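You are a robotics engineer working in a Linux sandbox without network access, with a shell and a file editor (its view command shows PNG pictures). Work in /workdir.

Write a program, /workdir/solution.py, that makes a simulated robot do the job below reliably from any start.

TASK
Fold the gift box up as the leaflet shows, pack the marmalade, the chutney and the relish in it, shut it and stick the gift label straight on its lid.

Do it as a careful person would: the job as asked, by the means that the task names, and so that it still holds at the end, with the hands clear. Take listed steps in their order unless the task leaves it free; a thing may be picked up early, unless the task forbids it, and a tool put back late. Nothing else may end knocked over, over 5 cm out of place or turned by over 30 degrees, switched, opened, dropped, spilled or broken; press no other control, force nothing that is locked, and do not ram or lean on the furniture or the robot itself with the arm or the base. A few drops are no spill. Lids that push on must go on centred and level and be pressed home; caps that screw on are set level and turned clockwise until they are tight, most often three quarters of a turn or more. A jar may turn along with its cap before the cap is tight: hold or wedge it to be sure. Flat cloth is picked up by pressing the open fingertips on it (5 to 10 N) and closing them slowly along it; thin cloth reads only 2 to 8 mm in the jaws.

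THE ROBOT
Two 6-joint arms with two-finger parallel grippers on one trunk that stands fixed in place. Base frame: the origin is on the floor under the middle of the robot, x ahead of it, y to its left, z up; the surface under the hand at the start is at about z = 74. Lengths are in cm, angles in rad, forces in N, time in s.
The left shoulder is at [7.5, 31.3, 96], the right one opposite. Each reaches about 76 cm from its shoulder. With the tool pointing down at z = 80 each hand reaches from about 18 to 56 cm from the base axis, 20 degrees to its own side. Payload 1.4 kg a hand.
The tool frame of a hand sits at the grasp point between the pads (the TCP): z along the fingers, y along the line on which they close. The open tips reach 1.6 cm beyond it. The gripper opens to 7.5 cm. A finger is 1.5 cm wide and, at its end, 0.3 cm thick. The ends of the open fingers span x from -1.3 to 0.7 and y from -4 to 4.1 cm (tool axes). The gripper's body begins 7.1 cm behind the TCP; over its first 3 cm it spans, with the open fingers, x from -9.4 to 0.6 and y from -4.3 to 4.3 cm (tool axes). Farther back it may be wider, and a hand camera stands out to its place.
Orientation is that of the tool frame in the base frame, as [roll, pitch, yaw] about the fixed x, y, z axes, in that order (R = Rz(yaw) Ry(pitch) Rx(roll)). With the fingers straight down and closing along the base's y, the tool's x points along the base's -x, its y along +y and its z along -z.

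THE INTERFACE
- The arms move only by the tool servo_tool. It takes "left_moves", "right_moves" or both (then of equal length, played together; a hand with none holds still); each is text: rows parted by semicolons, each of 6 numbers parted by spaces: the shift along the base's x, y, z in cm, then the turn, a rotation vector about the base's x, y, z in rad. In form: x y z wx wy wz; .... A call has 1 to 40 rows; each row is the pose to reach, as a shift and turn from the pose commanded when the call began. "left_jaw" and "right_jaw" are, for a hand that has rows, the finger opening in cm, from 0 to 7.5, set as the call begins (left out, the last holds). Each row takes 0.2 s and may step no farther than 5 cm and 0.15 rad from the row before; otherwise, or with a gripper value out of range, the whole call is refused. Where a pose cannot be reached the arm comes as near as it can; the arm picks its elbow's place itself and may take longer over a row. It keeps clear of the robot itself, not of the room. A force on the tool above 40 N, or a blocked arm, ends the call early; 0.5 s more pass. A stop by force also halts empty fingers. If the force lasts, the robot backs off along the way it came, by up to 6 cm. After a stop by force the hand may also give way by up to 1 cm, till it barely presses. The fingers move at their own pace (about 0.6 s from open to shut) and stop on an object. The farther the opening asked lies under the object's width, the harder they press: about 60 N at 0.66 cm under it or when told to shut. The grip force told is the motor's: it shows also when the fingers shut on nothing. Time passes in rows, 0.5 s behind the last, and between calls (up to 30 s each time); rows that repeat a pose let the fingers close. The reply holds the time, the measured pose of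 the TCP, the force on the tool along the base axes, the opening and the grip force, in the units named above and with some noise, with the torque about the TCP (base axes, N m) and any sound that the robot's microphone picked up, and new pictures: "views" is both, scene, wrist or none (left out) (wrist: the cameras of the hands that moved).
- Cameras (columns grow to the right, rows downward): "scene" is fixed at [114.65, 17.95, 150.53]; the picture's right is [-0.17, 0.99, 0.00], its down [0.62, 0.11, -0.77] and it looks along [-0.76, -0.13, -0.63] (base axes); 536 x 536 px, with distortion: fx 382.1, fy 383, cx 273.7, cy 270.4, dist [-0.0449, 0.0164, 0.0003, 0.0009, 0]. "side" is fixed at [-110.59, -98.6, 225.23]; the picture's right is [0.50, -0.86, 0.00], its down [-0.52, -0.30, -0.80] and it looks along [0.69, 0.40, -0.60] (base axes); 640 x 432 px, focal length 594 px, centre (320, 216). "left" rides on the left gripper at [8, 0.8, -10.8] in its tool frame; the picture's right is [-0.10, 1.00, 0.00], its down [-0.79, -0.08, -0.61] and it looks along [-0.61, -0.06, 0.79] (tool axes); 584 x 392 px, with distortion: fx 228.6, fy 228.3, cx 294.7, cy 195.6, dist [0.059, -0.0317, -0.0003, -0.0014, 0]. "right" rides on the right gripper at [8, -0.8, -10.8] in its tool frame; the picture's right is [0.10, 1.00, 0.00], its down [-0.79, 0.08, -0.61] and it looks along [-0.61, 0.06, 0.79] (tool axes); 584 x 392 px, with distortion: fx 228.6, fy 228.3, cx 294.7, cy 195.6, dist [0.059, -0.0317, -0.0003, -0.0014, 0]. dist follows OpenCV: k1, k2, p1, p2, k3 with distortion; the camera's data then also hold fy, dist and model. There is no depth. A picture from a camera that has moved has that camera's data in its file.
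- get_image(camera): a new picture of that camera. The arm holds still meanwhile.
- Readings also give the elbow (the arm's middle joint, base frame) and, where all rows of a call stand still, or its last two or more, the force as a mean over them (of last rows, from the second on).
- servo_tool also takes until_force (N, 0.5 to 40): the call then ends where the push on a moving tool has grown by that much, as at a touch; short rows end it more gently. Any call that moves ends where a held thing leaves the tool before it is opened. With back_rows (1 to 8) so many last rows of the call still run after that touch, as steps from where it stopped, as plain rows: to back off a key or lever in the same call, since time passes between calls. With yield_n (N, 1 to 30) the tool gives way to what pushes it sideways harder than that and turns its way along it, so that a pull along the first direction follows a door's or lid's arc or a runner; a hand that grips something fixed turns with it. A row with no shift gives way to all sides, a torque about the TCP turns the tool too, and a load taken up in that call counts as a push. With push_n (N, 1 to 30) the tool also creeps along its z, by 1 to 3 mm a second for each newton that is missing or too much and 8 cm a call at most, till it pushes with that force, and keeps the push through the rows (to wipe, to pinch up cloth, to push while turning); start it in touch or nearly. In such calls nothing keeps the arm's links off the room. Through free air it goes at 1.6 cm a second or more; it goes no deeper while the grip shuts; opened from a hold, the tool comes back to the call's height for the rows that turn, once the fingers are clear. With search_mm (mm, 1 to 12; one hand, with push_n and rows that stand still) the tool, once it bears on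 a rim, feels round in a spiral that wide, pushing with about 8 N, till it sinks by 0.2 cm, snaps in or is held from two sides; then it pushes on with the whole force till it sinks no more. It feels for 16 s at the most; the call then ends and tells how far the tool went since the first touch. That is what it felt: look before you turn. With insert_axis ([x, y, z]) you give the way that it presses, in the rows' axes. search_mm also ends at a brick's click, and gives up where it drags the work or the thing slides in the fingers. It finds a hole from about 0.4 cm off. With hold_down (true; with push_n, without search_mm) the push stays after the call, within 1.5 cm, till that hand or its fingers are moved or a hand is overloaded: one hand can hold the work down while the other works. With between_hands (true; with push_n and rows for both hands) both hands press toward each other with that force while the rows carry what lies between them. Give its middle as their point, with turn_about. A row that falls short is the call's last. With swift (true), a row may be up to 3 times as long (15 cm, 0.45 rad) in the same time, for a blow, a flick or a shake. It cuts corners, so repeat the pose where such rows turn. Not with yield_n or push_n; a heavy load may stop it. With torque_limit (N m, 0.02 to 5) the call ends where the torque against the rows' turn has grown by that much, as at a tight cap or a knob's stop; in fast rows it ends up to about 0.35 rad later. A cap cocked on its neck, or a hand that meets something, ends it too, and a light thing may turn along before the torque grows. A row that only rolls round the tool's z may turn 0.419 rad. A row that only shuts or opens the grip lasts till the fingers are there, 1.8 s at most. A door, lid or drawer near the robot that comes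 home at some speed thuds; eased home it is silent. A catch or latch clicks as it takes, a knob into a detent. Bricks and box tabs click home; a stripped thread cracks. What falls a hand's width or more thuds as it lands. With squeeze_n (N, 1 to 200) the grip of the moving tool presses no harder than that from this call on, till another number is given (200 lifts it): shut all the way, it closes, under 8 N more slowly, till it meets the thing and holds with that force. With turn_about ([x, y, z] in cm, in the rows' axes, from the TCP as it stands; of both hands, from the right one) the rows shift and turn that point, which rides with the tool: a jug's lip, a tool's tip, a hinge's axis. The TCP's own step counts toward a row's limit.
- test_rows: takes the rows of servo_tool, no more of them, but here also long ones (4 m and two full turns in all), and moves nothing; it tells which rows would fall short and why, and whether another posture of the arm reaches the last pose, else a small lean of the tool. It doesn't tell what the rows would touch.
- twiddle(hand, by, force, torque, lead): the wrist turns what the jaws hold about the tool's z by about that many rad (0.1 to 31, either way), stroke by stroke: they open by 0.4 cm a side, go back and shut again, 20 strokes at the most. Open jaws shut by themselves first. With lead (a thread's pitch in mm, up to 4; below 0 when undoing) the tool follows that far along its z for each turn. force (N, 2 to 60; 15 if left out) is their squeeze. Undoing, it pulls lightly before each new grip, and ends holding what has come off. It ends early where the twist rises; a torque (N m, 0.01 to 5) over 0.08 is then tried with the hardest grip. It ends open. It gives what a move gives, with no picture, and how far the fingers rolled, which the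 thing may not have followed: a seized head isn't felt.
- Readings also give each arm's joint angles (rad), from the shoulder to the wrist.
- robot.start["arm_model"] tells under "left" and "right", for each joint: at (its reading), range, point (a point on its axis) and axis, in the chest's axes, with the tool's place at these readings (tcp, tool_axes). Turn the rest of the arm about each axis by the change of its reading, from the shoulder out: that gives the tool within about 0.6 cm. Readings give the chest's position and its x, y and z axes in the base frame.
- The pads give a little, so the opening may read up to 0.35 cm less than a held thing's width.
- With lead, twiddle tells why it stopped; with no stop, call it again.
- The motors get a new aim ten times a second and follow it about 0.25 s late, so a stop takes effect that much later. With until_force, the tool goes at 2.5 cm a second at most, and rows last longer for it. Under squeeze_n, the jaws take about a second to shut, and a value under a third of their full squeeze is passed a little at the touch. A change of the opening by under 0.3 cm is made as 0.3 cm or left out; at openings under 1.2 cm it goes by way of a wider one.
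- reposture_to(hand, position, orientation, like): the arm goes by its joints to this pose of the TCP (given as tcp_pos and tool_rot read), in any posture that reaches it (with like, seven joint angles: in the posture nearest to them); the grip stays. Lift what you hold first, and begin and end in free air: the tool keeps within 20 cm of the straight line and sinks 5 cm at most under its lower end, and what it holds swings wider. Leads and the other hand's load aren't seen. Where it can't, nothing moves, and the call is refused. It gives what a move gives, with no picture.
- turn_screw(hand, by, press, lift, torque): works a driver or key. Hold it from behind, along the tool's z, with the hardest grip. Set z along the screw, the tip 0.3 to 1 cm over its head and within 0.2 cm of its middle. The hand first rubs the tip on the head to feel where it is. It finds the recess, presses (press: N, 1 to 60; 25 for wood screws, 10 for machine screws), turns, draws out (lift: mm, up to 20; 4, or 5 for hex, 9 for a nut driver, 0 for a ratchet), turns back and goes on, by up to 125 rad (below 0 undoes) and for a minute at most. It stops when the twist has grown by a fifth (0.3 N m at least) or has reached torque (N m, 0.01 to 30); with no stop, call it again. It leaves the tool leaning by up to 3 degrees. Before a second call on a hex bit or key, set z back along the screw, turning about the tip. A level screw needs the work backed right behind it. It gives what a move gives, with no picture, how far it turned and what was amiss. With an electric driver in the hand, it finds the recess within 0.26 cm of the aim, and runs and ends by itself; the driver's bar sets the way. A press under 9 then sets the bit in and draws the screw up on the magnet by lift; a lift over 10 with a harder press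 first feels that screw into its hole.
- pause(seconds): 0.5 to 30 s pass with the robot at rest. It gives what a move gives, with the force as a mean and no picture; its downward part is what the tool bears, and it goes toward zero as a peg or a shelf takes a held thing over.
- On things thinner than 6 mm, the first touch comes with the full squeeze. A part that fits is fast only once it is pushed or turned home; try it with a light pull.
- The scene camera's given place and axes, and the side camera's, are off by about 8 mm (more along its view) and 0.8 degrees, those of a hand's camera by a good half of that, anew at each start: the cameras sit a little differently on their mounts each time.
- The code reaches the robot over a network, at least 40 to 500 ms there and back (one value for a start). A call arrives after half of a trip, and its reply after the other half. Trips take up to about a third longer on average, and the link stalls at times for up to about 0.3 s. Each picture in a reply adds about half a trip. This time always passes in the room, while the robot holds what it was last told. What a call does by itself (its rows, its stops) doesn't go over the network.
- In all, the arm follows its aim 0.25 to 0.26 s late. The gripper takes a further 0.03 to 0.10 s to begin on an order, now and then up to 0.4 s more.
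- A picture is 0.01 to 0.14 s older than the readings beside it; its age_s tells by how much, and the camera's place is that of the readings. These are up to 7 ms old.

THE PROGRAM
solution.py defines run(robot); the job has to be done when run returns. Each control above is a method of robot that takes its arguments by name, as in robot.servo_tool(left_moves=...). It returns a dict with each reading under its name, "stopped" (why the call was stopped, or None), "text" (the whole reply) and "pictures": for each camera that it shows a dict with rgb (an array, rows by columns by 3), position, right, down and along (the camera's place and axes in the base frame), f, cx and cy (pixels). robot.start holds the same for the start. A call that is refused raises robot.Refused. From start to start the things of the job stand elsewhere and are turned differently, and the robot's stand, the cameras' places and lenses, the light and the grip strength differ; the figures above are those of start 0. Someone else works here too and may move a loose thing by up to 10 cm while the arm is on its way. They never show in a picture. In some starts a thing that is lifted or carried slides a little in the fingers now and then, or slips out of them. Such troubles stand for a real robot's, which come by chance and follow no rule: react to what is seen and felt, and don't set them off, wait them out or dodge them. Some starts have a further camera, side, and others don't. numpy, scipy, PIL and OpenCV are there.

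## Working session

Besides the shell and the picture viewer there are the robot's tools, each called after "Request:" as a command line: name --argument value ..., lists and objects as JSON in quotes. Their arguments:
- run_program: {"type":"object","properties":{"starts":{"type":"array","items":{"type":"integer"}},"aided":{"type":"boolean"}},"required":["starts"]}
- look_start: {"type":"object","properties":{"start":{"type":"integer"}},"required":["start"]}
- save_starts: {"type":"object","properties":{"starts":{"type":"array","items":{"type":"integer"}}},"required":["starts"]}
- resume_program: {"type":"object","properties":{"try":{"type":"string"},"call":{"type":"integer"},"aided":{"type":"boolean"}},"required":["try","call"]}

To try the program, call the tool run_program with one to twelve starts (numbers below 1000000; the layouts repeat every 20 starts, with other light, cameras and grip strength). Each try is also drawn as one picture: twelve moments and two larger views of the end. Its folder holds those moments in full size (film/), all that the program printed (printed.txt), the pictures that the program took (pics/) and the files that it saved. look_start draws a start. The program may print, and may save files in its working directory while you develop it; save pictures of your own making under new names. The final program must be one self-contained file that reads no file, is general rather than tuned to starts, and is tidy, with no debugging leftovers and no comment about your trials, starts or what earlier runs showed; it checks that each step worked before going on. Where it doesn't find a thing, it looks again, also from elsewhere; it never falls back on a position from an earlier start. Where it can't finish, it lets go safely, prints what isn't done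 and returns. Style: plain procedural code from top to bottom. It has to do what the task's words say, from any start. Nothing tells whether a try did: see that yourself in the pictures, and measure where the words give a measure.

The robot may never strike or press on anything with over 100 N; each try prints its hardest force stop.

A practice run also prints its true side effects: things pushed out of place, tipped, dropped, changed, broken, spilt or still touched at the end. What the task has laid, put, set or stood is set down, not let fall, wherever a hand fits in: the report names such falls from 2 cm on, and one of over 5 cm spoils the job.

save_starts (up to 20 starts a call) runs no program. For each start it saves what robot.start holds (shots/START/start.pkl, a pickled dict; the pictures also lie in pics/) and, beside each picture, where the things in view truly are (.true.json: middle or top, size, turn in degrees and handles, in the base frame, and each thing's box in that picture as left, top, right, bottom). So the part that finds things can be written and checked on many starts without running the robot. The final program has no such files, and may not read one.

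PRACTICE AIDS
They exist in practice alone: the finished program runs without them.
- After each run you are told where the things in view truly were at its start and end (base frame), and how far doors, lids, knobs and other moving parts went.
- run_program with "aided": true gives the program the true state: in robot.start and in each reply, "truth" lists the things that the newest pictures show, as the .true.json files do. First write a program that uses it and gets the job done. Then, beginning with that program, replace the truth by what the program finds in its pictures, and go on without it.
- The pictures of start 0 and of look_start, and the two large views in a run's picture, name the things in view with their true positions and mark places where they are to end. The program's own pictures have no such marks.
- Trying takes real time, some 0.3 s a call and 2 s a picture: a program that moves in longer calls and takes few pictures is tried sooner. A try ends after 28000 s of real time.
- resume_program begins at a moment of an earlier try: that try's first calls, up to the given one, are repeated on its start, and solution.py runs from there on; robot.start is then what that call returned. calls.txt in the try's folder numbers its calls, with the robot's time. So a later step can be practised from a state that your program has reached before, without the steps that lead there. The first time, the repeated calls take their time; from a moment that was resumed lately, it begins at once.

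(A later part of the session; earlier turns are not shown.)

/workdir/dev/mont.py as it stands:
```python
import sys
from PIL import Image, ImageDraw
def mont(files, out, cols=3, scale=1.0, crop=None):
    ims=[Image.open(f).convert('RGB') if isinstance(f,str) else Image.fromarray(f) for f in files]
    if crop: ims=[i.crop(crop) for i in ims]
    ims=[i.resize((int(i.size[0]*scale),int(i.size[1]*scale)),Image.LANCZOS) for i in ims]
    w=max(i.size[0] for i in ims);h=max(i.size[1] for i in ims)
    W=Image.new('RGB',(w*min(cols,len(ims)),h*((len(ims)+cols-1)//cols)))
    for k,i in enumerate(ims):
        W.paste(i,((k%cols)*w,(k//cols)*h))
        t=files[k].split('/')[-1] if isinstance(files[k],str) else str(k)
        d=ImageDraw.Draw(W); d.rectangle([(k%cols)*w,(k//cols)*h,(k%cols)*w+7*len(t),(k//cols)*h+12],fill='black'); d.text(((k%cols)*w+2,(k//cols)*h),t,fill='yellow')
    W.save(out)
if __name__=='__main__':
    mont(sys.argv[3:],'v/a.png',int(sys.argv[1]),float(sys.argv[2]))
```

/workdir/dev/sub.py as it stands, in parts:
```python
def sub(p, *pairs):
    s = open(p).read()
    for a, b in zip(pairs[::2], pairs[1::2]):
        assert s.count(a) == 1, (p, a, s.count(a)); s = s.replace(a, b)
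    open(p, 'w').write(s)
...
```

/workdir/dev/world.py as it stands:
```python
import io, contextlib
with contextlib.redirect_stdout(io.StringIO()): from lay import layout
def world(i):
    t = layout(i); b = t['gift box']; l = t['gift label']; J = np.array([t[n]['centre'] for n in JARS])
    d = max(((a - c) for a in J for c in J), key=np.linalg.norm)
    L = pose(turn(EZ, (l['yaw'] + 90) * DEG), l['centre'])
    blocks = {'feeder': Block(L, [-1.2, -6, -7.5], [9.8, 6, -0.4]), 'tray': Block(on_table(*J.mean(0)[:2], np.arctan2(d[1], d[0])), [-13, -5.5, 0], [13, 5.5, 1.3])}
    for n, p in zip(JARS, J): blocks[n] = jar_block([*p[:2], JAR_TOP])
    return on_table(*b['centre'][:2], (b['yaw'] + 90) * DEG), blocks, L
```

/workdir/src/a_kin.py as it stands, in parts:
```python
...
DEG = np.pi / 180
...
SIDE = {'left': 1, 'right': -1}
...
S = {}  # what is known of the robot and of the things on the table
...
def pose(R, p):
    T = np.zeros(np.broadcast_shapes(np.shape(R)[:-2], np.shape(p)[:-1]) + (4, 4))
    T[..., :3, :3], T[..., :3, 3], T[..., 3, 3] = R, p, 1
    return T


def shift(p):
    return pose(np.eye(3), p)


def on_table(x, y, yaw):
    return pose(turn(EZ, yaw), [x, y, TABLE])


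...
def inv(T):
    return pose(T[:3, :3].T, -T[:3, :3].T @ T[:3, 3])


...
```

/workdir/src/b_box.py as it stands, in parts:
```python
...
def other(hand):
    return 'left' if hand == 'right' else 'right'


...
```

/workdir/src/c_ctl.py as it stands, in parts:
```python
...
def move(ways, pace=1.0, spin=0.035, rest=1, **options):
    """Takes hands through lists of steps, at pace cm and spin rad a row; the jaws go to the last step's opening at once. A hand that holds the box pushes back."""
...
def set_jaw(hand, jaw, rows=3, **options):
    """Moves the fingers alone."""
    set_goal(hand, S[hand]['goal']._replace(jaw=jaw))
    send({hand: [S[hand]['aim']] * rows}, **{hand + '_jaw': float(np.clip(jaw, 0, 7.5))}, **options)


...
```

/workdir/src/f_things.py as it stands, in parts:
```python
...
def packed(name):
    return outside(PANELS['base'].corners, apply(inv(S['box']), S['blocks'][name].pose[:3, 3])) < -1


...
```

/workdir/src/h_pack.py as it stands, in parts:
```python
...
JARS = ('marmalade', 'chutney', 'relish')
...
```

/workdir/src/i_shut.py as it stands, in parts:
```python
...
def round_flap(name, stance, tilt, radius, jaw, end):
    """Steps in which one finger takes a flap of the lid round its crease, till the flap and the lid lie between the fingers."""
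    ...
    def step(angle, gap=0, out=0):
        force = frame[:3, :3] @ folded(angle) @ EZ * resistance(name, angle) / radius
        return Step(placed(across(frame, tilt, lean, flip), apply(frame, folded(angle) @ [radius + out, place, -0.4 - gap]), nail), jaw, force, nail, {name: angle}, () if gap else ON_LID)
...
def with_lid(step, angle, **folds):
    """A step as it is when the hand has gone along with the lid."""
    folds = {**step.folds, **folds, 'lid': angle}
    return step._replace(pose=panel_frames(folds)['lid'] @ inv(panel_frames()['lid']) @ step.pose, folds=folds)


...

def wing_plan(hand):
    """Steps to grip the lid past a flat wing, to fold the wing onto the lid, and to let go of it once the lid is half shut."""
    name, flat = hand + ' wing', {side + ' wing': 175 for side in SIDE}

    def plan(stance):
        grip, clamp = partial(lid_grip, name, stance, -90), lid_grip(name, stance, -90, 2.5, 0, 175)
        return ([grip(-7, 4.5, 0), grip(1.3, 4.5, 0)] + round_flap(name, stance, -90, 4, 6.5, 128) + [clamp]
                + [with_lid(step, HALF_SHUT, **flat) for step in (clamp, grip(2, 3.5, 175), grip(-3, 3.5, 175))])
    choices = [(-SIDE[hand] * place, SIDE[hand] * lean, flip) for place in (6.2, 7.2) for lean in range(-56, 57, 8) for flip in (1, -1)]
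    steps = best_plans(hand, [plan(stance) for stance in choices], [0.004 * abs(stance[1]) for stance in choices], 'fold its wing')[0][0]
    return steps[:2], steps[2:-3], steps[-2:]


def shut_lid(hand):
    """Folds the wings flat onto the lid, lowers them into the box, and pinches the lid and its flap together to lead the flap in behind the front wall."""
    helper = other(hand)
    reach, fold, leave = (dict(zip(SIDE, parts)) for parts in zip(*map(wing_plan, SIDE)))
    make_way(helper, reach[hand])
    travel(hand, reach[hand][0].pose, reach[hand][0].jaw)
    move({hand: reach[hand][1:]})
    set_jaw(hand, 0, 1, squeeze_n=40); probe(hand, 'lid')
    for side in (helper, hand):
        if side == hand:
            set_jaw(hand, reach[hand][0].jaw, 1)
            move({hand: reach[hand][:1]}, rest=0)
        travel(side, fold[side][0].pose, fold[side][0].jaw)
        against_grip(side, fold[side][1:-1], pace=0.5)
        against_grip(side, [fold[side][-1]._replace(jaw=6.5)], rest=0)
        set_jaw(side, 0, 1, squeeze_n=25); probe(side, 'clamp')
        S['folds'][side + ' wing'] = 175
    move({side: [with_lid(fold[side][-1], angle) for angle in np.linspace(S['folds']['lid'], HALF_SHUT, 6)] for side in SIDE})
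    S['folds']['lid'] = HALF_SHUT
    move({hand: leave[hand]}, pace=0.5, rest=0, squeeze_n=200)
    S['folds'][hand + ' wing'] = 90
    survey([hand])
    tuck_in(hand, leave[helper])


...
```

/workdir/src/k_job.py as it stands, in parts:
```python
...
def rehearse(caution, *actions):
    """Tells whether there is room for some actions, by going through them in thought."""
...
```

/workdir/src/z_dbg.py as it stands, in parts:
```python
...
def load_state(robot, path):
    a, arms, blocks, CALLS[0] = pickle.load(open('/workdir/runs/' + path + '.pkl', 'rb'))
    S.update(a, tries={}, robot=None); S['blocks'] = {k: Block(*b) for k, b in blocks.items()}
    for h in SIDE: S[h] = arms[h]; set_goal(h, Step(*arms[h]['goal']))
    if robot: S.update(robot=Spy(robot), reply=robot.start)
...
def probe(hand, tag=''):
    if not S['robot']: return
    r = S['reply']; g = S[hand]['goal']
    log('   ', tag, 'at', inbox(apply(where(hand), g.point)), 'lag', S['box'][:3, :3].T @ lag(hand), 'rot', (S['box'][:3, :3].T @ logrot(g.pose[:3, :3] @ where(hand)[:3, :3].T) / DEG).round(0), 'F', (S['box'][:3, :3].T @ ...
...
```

```bash
cd /workdir && cat src/z_dbg.py dev/dry.py dev/map.py dev/f1.py mk go dev/sub.py
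```

```text
import pickle, os, time
np.set_printoptions(precision=2, suppress=True, linewidth=200)
TRUTH = {}; CALLS = [0]; REAL = {}; OFF = []; NOTES = []
LONG = {'front wall': 'front', 'back wall': 'back', 'tuck flap': 'tuck', 'lid': 'lid'}
for _s in SIDE: LONG.update({_s + ' front ear': _s + ' front ear', _s + ' back ear': _s + ' back ear', _s + ' outer wall': _s + ' outer', _s + ' wall top': _s + ' top', _s + ' inner wall': _s + ' inner', _s + ' lid wing': _s + ' wing'})
def short(n): return n if ' ' not in n else ''.join(w[0] for w in n.split())
def log(*a):
    if S['robot'] and not OFF: print(CALLS[0], *a, file=open('log.txt', 'a'))
    elif S.get('verbose'): print(*a)
def note(t):
    NOTES.append(t); log('##', t)
class Spy:
    def __init__(self, robot): self.r = robot; self.start = robot.start; self.Refused = robot.Refused
    def __getattr__(self, k):
        def f(**kw):
            t0 = time.time(); r = getattr(self.r, k)(**kw); CALLS[0] += 1; REAL.setdefault(kw.get('camera', k), []).append(time.time() - t0)
            for t in r.get('truth', []) if r.get('pictures') else []: TRUTH[t['name']] = dict(t, call=CALLS[0])
            for l in r['text'].split('\n'):
                if any(w in l for w in ('out of reach', 'sound', 'heard', 'click', 'thud')) and 'can: row 1 (' not in l: log('!!', l[:170])
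            if r.get('stopped'): log('!! stopped', r['stopped'][:100])
            return r
        return f
def save_state(name):
    pickle.dump(({k: v for k, v in S.items() if k not in ('robot', 'reply', 'left', 'right', 'blocks', 'tries')}, {h: dict(S[h], goal=tuple(S[h]['goal'])) for h in SIDE}, {k: tuple(b) for k, b in S['blocks'].items()}, CALLS[0]), open(name + '.pkl', 'wb'))
def load_state(robot, path):
    a, arms, blocks, CALLS[0] = pickle.load(open('/workdir/runs/' + path + '.pkl', 'rb'))
    S.update(a, tries={}, robot=None); S['blocks'] = {k: Block(*b) for k, b in blocks.items()}
    for h in SIDE: S[h] = arms[h]; set_goal(h, Step(*arms[h]['goal']))
    if robot: S.update(robot=Spy(robot), reply=robot.start)
def true_folds(since, T=TRUTH): return {LONG[n[9:]]: t['now'] for n, t in T.items() if 'now' in t and t['call'] > since}
def true_box(T=TRUTH):
    b = T['gift box']; yaw = (b['yaw'] + 90) * DEG
    d = [(np.arctan2(t['axis'][1], t['axis'][0]) - yaw + np.pi / 4) % (np.pi / 2) - np.pi / 4 for n, t in T.items() if 'wall' in n and t['call'] == b['call']]
    return on_table(*b['centre'][:2], yaw + np.mean(d + [0]))
def state_text(box, folds, was_box, was):
    d = inv(was_box) @ box
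    return '%.0f %.0f %.0f (%.1f %.1f %.0f) ' % (*box[:2, 3], heading(box) / DEG, *d[:2, 3], heading(d) / DEG) + ' '.join('%s=%.0f(%.0f)' % (short(n), a, was[n]) for n, a in sorted(folds.items()) if abs(a - was[n]) > 2.5)
def track(views):
    got = true_folds(CALLS[0] - len(views)); T = true_box()
    note('  > ' + state_text(T, got, S['box'], S['folds']) + (' tilt %s' % TRUTH['gift box']['tilt'] if TRUTH['gift box']['tilt'] else ''))
    log('unseen', *[short(n) for n in PANELS if n not in got and n != 'base'])
    S['folds'].update(got); note_box(T)
    for n in PANELS: S['most'][n] = max(S['most'][n], S['folds'][n])
    for n in JARS:
        if n in TRUTH: S['blocks'][n] = jar_block([*TRUTH[n]['centre'][:2], TRUTH[n]['foot_top_z'][1]])
    if len([v for v in views if v.name in SIDE]) == 2: anchor('left'); save_state('c%d' % CALLS[0])
def inbox(p): return apply(inv(S['box']), p)
def descr(step):
    T = inv(S['box']) @ step.pose
    return '(%.1f %.1f %.1f z%+.0f%+.0f%+.0f x%+.0f%+.0f%+.0f)' % (*apply(T, TIP), *T[:3, 2] * 9, *T[:3, 0] * 9)
def say(tag, hand, spare, *steps): log(' ', tag, hand[0], '%.2f' % spare, *[descr(s) for s in steps])
def why(hand, step, alone=True):
    q, m = ik(hand, step.pose); a = body(hand, q, step.jaw); q2 = q + give(hand, q, step.force, step.point); b = body(hand, q2, step.jaw)
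    o = {'limit%s' % q.round(1): (20 * (min(m, (q2 - Q_LOW).min(), (Q_HIGH - q2).min()) - .05) - S['caution'], 0), 'arms': (min(arms_gap(a, S[other(hand)]['body'][0]) - 1.5, arms_gap(b, S[other(hand)]['body'][1]) - 2.5), 0)}
    def put(k, g): o[k] = (g.min(), g.argmin())
    put('table', a[:, 2] - TABLE + .6 * ON_FINGER - RADII - MARGINS)
    for k, bl in S['blocks'].items(): put(k, block_distance(bl, a) - RADII - MARGINS - S['caution'])
    for k, f in panel_frames(step.folds).items(): put(k, panel_distance(k, f, a) + 9 * (k in step.touch) * ON_FINGER - RADII - MARGINS)
    put('trunk', np.min([block_distance(bl, p) for bl in TRUNK for p in (a, b)], 0) - RADII - .8 - S['caution'])
    if alone: del o['arms']
    k = min(o, key=lambda k: o[k][0]); return '%s#%d %.2f' % (k, o[k][1], o[k][0])
def chosen(hand, plans, spares, costs, purpose):
    if not (S['robot'] and not OFF or S.get('verbose')): return
    steps, spare = plans[costs.argmin()], spares[:, costs.argmin()]
    say(purpose, hand, spare.min(), steps[1], steps[len(steps) // 2], steps[-3])
    if spare.min() < -0.4 and S.get('verbose'):
        full = np.array([[slack(hand, s, True) for s in p] for p in plans])
        for k in np.argsort(-full.min(1))[:2]: print('    step', full[k].argmin(), descr(plans[k][full[k].argmin()]), why(hand, plans[k][full[k].argmin()]))
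    elif spare.min() < 0.1: log('  tight: step', spare.argmin(), 'of', len(steps), why(hand, steps[spare.argmin()]))
def probe(hand, tag=''):
    if not S['robot']: return
    r = S['reply']; g = S[hand]['goal']
    log('   ', tag, 'at', inbox(apply(where(hand), g.point)), 'lag', S['box'][:3, :3].T @ lag(hand), 'rot', (S['box'][:3, :3].T @ logrot(g.pose[:3, :3] @ where(hand)[:3, :3].T) / DEG).round(0), 'F', (S['box'][:3, :3].T @ r[hand + '_wrist_force']).round(0), 'gap', opening(hand), r[hand + '_finger_force'])
def show(hand):
    if not S['robot']: return
    probe(hand); S['tag'] = 'show'; look('scene'); S['tag'] = None
    if TRUTH: log('     ', state_text(true_box(), true_folds(CALLS[0] - 1), S['box'], S['folds']), 'tilt', TRUTH['gift box']['tilt'])
def label_now(tag):
    if not S['robot']: return
    S['tag'] = 'show'; look('scene'); S['tag'] = None
    if TRUTH: t = TRUTH['gift label']; log(tag, CALLS[0] - t['call'], apply(inv(true_box()), t['centre']), t['yaw'] - TRUTH['gift box']['yaw'], t['tilt'], t['foot_top_z'])
_look = look
def look(name):
    v = _look(name); enc = lambda a: cv2.imencode('.png', a.astype(np.uint8), [cv2.IMWRITE_PNG_COMPRESSION, 1])[1]
    import sys
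    pickle.dump(dict(view=(enc(v.rgb), v.pose, v.lens, v.dist, v.name, enc(v.clear)), call=CALLS[0], tag=S.get('tag') or sys._getframe(1).f_code.co_name, box=S['box'], folds=dict(S['folds']), q={h: true_angles(h) for h in SIDE}, gaps={h: opening(h) for h in SIDE},
                     blocks={k: tuple(b) for k, b in S['blocks'].items()}, note=NOTES[-1:], truth={n: t for n, t in TRUTH.items() if t['call'] == CALLS[0]}), open('views.pkl', 'ab'))
    return v
def wrapped(job):
    t0 = time.time()
    try: job()
    except Trouble as e: print('GAVE UP', e, [n for n in NOTES if n[0] != ' '][-2:])
    print('real %.0f cpu %.0f jobs %d' % (time.time() - t0, time.process_time(), len([n for n in NOTES if n[0] != ' '])))
    log({k: (len(v), round(sum(v))) for k, v in REAL.items()})
def scratch(robot, job):
    begin(Spy(robot))
    for t in robot.start.get('truth', []): TRUTH[t['name']] = dict(t, call=0)
    wrapped(job)
def resume(robot, job):
    load_state(robot, FROM); wrapped(job)
# kinematic dry run of the whole job on layouts
import sys; sys.path.insert(0, '/workdir')
exec(open('dev/o.py').read()); exec(open('dev/world.py').read())
import time
def setup(i):
    vs = start_views(i); B, blocks, L = world(i); S['box'] = B
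    find_things([v._replace(pose=B @ g[0]) for v in vs for g in [sight_blank(v)] if g]); S['robot'] = None; S.pop('stuck', 0); NOTES.clear(); survey()
_w = s.work
def w(jobs):
    _w(jobs)
    for n in PANELS: S['most'][n] = max(S['most'][n], S['folds'][n])
    if not any(map(locked, SIDE)):
        for n, a in (('front', 63), ('back', 52)):
            if S['folds'][n] > a: S['folds'][n] = (S['folds'][n] + a) / 2
    if len(NOTES) > 45: raise Trouble('loop')
s.work = w
if __name__ == '__main__':
  for i in map(int, sys.argv[1:]):
    setup(i); t = time.time(); e = 'OK'
    try: main()
    except Trouble as x: e = 'FAIL %s / %s' % (x, S['why']); save_state('runs/dry%d' % i)
    print(i, e, '%.0fs' % (time.time() - t), ';'.join(' '.join(n.split())[4:].replace('c0.8 ', '') if n[:4] == 'move' else n if n[0] == 'T' else n.split()[0][:7].replace('pinch_u', 'p').replace('push_ov', 'e').replace('pack_ja', 'j') + '.' + n.split()[1] for n in NOTES), flush=True)
# python3 dev/map.py state 'job expr' [free]: which purpose fails where
import sys; sys.path.insert(0, '/workdir')
exec(open('dev/o.py').read())
load_state(None, sys.argv[1]); codes = {}
if len(sys.argv) > 3:
    for k in S['blocks']:
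        if k not in JARS or not packed(k): S['blocks'][k] = S['blocks'][k]._replace(pose=shift([200, 0, 0]))
job = eval('lambda: ' + sys.argv[2]); ys = range(-18, 19, 6); yaws = (-24, -12, 0, 12, 24, 36)
print('  ', *['yaw%-4d' % a for a in yaws], ' y', *ys)
for x in (30, 34, 38, 42, 46):
    row = ''
    for a in yaws:
        for y in ys:
            T = on_table(x, y, a * DEG)
            row += '#' if box_room(T[None])[0] < 1.5 else '.' if rehearse(0.1, partial(note_box, T), survey, job) else codes.setdefault(S['why'], chr(97 + len(codes)))
        row += ' '
    print(x, row)
print(*['%s=%s;' % (v, k.replace('hand has no room to ', '')[4:]) for k, v in codes.items()])
def job():
    find_things(calibrate()); log('box', state_text(S['box'], {}, true_box(), {}) if TRUTH else '')
    main()
#!/bin/bash
# ./mk dev/fX.py : from-scratch build
cd /workdir; (cat src/[a-y]_*.py src/z_dbg.py dev/h.py $1; echo "def run(robot): scratch(robot, job)") > solution.py; python3 -c "import solution"
#!/bin/bash
# ./go dev/fX.py 040_start9/c68 [off]
cd /workdir; (cat src/[a-y]_*.py src/z_dbg.py dev/h.py $1; echo "FROM = '$2'"; echo "def run(robot): resume(robot, job)") > solution.py; python3 -c "import solution"
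if [ -n "$3" ]; then python3 -c "
import solution as s
s.offline('$2'); s.save_state=lambda n:0
try: s.job()
except s.Trouble as e: print('TROUBLE',e)"; fi
def sub(p, *pairs):
    s = open(p).read()
    for a, b in zip(pairs[::2], pairs[1::2]):
        assert s.count(a) == 1, (p, a, s.count(a)); s = s.replace(a, b)
    open(p, 'w').write(s)
def redef(p, name, text):
    """replaces (or removes) a top-level function"""
    import re
    s = open(p).read(); m = re.search(r'^def %s\(.*?(?=^\S|\Z)' % name, s, re.S | re.M); assert m, name
    open(p, 'w').write(s[:m.start()] + (text.strip('\n') + '\n\n\n' if text else '') + s[m.end():])
```

```bash
cd /workdir && export OMP_NUM_THREADS=1 && cat dev/h.py dev/o.py && ./mk dev/f1.py && (time python3 dev/map.py dry2 "shut_lid('left')") 2>&1 | tail -12 && python3 dev/map.py dry2 "shut_lid('left')" free
```

```text
"""offline helpers for the new code base: exec(open('dev/o.py').read())"""
import sys, json, glob, pickle
sys.path.insert(0, '/workdir/dev')
from mont import mont
from PIL import Image
import solution as s
from solution import *
def start(i): return pickle.load(open(f'/workdir/shots/{i}/start.pkl', 'rb'))
def read_pose(r, h): return pose(Rotation.from_euler('xyz', r[h + '_tool_rot']).as_matrix(), r[h + '_tcp_pos'])
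def file_view(f):
    p = json.load(open(f[:-3] + 'json')); p['rgb'] = np.array(Image.open(f).convert('RGB')); name = f[:-4].split('_')[-1]
    if name in SIDE:
        st = start(0); C = camera_pose(p); C[:3, :3] = rotvec(logrot(C[:3, :3]))
        S['reply'][name + '_joint angles'] = np.insert(ik(name, C @ inv(inv(read_pose(st, name)) @ camera_pose(st['pictures'][name])))[0], 2, 0)
    else: S.setdefault('cameras', {}).setdefault(name, camera_pose(p))
    return view_of(name, p)
def wire(im, v, pts, k=1, col=(0, 255, 0)):
    pts = np.r_[pts, pts[:1]]
    for a, b in zip(pts, pts[1:]):
        uv = project(v, np.linspace(a, b, 12)); uv = uv[uv[:, 0] > -900] * k - .5
        if len(uv) > 1: cv2.polylines(im, [np.round(uv * 16).astype(np.int32)], False, col, 1, cv2.LINE_AA, 4)
def overlay(v, k=1, changes=None):
    im = cv2.resize(v.rgb, None, fx=k, fy=k, interpolation=cv2.INTER_CUBIC)
    for n, T in panel_frames(changes).items(): wire(im, v, apply(T, np.c_[PANELS[n].corners, [CARD] * len(PANELS[n].corners)]), k)
    return im
def records(run):
    f = open(f'/workdir/runs/{run}/views.pkl', 'rb'); out = []
    while True:
        try: r = pickle.load(f)
        except EOFError: return out
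        v = r['view']; r['view'] = View(cv2.imdecode(v[0], 1), *v[1:5], cv2.imdecode(v[5], 0).astype(np.float32)); out.append(r)
class Still:
    Refused = KeyError
    def __init__(self, st): self.start = st
    def reposture_to(self, **kw): return self.start
def start_views(i):
    st = start(i); begin(Still(st)); return [view_of(*it) for it in st['pictures'].items()]
def calibrated(i):
    """run 098's views with the poses of the present calibration"""
    start_views(i); R = records(f'098_start{i}'); S['box'] = R[0]['box']; ss = {h: [] for h in SIDE}; last = {h: motor_angles(h) for h in SIDE}; out = []
    for r in R:
        h = r['view'].name
        if h in SIDE:
            q = r['q'][h]; S[h]['swung'] = np.sign(q[0] - last[h][0]); last[h] = q; r['t'] = q + unread(h, q); g = not r['tag'] and sight_blank(r['view'])
            if g: ss[h].append((r['t'], *g))
    solve_arms(ss)
    for r in R:
        v = r['view']; h = v.name
        out.append((r['tag'], tuple(v._replace(pose=fk(h, r['t'] + S[h]['offset']) @ S[h]['mount'] if h in SIDE else S['box'] @ sight_blank(v)[0]))))
    return out
   yaw-24  yaw-12  yaw0    yaw12   yaw24   yaw36    y -18 -12 -6 0 6 12 18
30 aaa#### bbc#### cbb#### ccc#### aaa#### aaa#### 
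34 aaa#### aaa#### ccc#### ccc#### ccc#### aaa#### 
38 aaaa### caa#### ccc#### ccc#### ccc#### ccc#### 
42 aaaaa## aaaa### ccaa### cccc### ccc#### cccc### 
46 aaaaaa# aaaaaa# acaaa## cccca## ccccc## ccccc## 
a=left fold its wing; b=left fold the flap; c=right fold its wing;

real	0m19.180s
user	0m19.144s
sys	0m0.032s
   yaw-24  yaw-12  yaw0    yaw12   yaw24   yaw36    y -18 -12 -6 0 6 12 18
30 aaaaaaa bbcaaaa cbbbbba cccaabb aaaaaaa aaaaaaa 
34 aaaaaaa aaaaaaa ccc.aaa cccacca cccaaac aaaaaaa 
38 aaaaaaa caaaaaa ccc.aaa cccccca ccccacc ccccaaa 
42 aaaaaaa aaaaaaa ccaaaaa cccccaa ccccccc cccccac 
46 aaaaaaa aaaaaaa ccaaaaa ccccaaa cccccca ccccccc 
a=left fold its wing; b=left fold the flap; c=right fold its wing;
```

```bash
cd /workdir && export OMP_NUM_THREADS=1 && cat > dev/t1.py <<'E'
import sys; sys.path.insert(0, '/workdir')
exec(open('dev/o.py').read())
load_state(None, 'dry2'); print(S['folds']); print({k: b.pose[:2,3] for k,b in S['blocks'].items()})
for k in S['blocks']:
    if k not in JARS or not packed(k): S['blocks'][k] = S['blocks'][k]._replace(pose=shift([200, 0, 0]))
S['verbose'] = 1
for p in [(36,0,0),(36,6,0),(36,-6,0),(36,0,12),(36,0,-12),(42,0,0),(46,0,0),(36,6,-12),(36,-6,12)]:
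    print(p); rehearse(0, partial(note_box, on_table(p[0],p[1],p[2]*DEG)), partial(wing_plan,'left'))
E
python3 dev/t1.py
```

```text
{'base': 0, 'front': 90, 'back': 90, 'lid': -20.88, 'tuck': -16, 'left front ear': 81.78, 'left back ear': 81.78, 'left wing': 0, 'left outer': 90, 'left top': 90.0, 'left inner': 90.0, 'right front ear': 81.78, 'right back ear': 90, 'right wing': 0, 'right outer': 90, 'right top': 90.0, 'right inner': 90.0}
{'leaflet': array([ 59.4, -18.7]), 'tray': array([33.5, 22.5]), 'feeder': array([ 35.5, -54. ]), 'marmalade': array([42.28, -2.19]), 'chutney': array([41.6 ,  3.06]), 'relish': array([43.7 ,  7.91])}
(36, 0, 0)
  fold its wing l 0.29 (8.2 7.4 13.3 z-2-7-5 x+2-6+6) (7.9 10.1 13.3 z-2-7-5 x+2-6+6) (0.6 6.2 11.7 z+4-7-4 x-5-6+5)
(36, 6, 0)
  fold its wing l -9.00 (8.2 7.4 13.3 z-2-7-5 x+2-6+6) (7.9 10.1 13.3 z-2-7-5 x+2-6+6) (0.6 6.2 11.7 z+4-7-4 x-5-6+5)
    step 2 (13.7 15.5 10.0 z-2-7-5 x+2-6+6) limit[-0.2  1.2  0.8  1.6  0.8  1.3]#0 -2.34
    step 2 (13.7 15.6 10.0 z-2-6-6 x+2-7+6) limit[-0.1  1.2  0.8  1.6  0.9  1.4]#0 -2.49
(36, -6, 0)
  fold its wing l 1.00 (8.2 7.4 13.3 z-1-8-3 x-3+4-8) (7.9 10.0 13.4 z-1-8-3 x-3+4-8) (0.6 6.2 11.7 z+3-8-3 x+6+4-6)
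(36, 0, 12)
  fold its wing l 0.01 (7.9 7.4 12.4 z-1-8-3 x-3+4-8) (7.5 10.0 12.4 z-1-8-3 x-3+4-8) (1.3 6.2 11.0 z+3-8-3 x+6+4-6)
  tight: step 15 of 16 limit[ 0.3  0.3  3.  -1.4  0.8 -1.1]#0 0.01
(36, 0, -12)
  fold its wing l -9.00 (7.9 7.4 12.4 z+0-9-0 x+3+0+8) (7.6 10.0 12.5 z+0-9-0 x+3+0+8) (1.3 6.2 11.0 z+0-9+0 x-6+0+6)
    step 2 (13.7 15.6 10.0 z-2-6-6 x+2-7+6) limit[0.1 1.5 0.2 1.9 0.9 1.4]#0 -8.19
    step 2 (13.7 15.5 10.0 z-2-7-5 x+2-6+6) limit[0.  1.5 0.2 1.9 0.8 1.3]#0 -8.45
(42, 0, 0)
  fold its wing l -9.00 (8.2 7.4 13.3 z-1-8-3 x+3-4+8) (7.9 10.0 13.4 z-1-8-3 x+3-4+8) (0.6 6.2 11.7 z+3-8-3 x-6-4+6)
    step 2 (13.7 15.5 10.0 z-2-8-4 x+3-5+7) limit[-0.1  1.6  0.2  1.8  0.6  1.5]#0 -6.08
    step 2 (13.7 15.5 10.0 z-2-7-5 x+2-6+6) limit[-0.   1.5  0.2  1.8  0.7  1.5]#0 -6.10
(46, 0, 0)
  fold its wing l -9.00 (7.9 7.4 12.4 z+0-9-0 x+3-0+8) (7.6 10.0 12.5 z+0-9-0 x+3-0+8) (1.3 6.2 11.0 z+0-9+0 x-6-0+6)
    step 2 (13.7 15.5 10.1 z-1-9-2 x+3-2+8) limit[-0.1  1.7  0.2  1.8  0.3  1.3]#0 -10.78
    step 2 (13.7 15.5 10.1 z-1-8-3 x+3-4+8) limit[-0.1  1.6  0.2  1.8  0.4  1.4]#0 -11.12
(36, 6, -12)
  fold its wing l -9.00 (7.9 7.4 12.4 z+0-9-0 x+3+0+8) (7.6 10.0 12.5 z+0-9-0 x+3+0+8) (1.3 6.2 11.0 z+0-9+0 x-6+0+6)
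    step 2 (13.7 15.6 10.0 z-2-6-6 x+2-7+6) limit[-0.1  1.5  0.2  2.   1.   1.3]#0 -9.45
    step 2 (13.7 15.5 10.0 z-2-7-5 x+2-6+6) limit[-0.1  1.5  0.2  2.   0.8  1.2]#0 -10.12
(36, -6, 12)
  fold its wing l 1.00 (8.2 7.4 13.3 z-1-8-3 x-3+4-8) (7.9 10.0 13.4 z-1-8-3 x-3+4-8) (0.6 6.2 11.7 z+3-8-3 x+6+4-6)
```

```bash
cd /workdir && export OMP_NUM_THREADS=1 && cat > dev/e.py <<'E'
exec(open('dev/sub.py').read())
sub('src/i_shut.py', "def wing_plan(hand):\n    \"\"\"Steps to grip the lid past a flat wing, to fold",
 "def wing_plan(hand, rest):\n    \"\"\"Steps to reach past a flat wing and set the lid upright, to fold",
 """        return ([grip(-7, 4.5, 0), grip(1.3, 4.5, 0)] + round_flap(""",
 """        behind = shift(with_lid(clamp, rest).pose[:3, 3] - clamp.pose[:3, 3])
        reach = [step._replace(pose=behind @ step.pose, folds={'lid': rest}) for step in (grip(-7, 5.5, 0), grip(1.3, 5.5, 0))]
        return (reach + [grip(1.3, 5.5, 0)] + round_flap(""",
 "return steps[:2], steps[2:-3], steps[-2:]", "return steps[:3], steps[3:-3], steps[-2:]",
 """    helper = other(hand)
    reach, fold, leave = (dict(zip(SIDE, parts)) for parts in zip(*map(wing_plan, SIDE)))
""", """    helper, rest = other(hand), S['folds']['lid']
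    S['folds']['lid'] = 0
    reach, fold, leave = (dict(zip((hand, helper), parts)) for parts in zip(wing_plan(hand, rest), wing_plan(helper, 0)))
    S['folds']['lid'] = rest
""", """    set_jaw(hand, 0, 1, squeeze_n=40); probe(hand, 'lid')
""", """    set_jaw(hand, 0, 1, squeeze_n=40); probe(hand, 'lid')
    S['folds']['lid'] = 0
""", """            move({hand: reach[hand][:1]}, rest=0)
""", """            move({hand: [reach[hand][0]._replace(pose=reach[hand][2].pose @ inv(reach[hand][1].pose) @ reach[hand][0].pose)]}, rest=0)
""")
E
python3 dev/e.py && ./mk dev/f1.py && python3 dev/map.py dry2 "shut_lid('left')" free
```

```text
   yaw-24  yaw-12  yaw0    yaw12   yaw24   yaw36    y -18 -12 -6 0 6 12 18
30 aaaaabb ccaaccc ccccccc cccbbcc bbbbbbb bbbbbbb 
34 bbbbbbb ...a..b ....... a..b... aaabbba bbbbbbb 
38 bbbbbbb .....bb ....... aa..... aaaabaa aaaabbb 
42 bbbbbbb .bbbbbb a.....b aaaaaa. aaaaaaa aaaaaba 
46 bbbbbbb bbbbbbb aaa.bbb aaaaaaa aaaaaaa aaaaaaa 
a=right fold its wing; b=left fold its wing; c=left fold the flap;
```

```bash
cd /workdir && export OMP_NUM_THREADS=1 && (nohup python3 dev/dry.py 2 3 4 13 15 16 17 18 > /tmp/dry.txt 2>&1 &)
```

```text
(no output)
```

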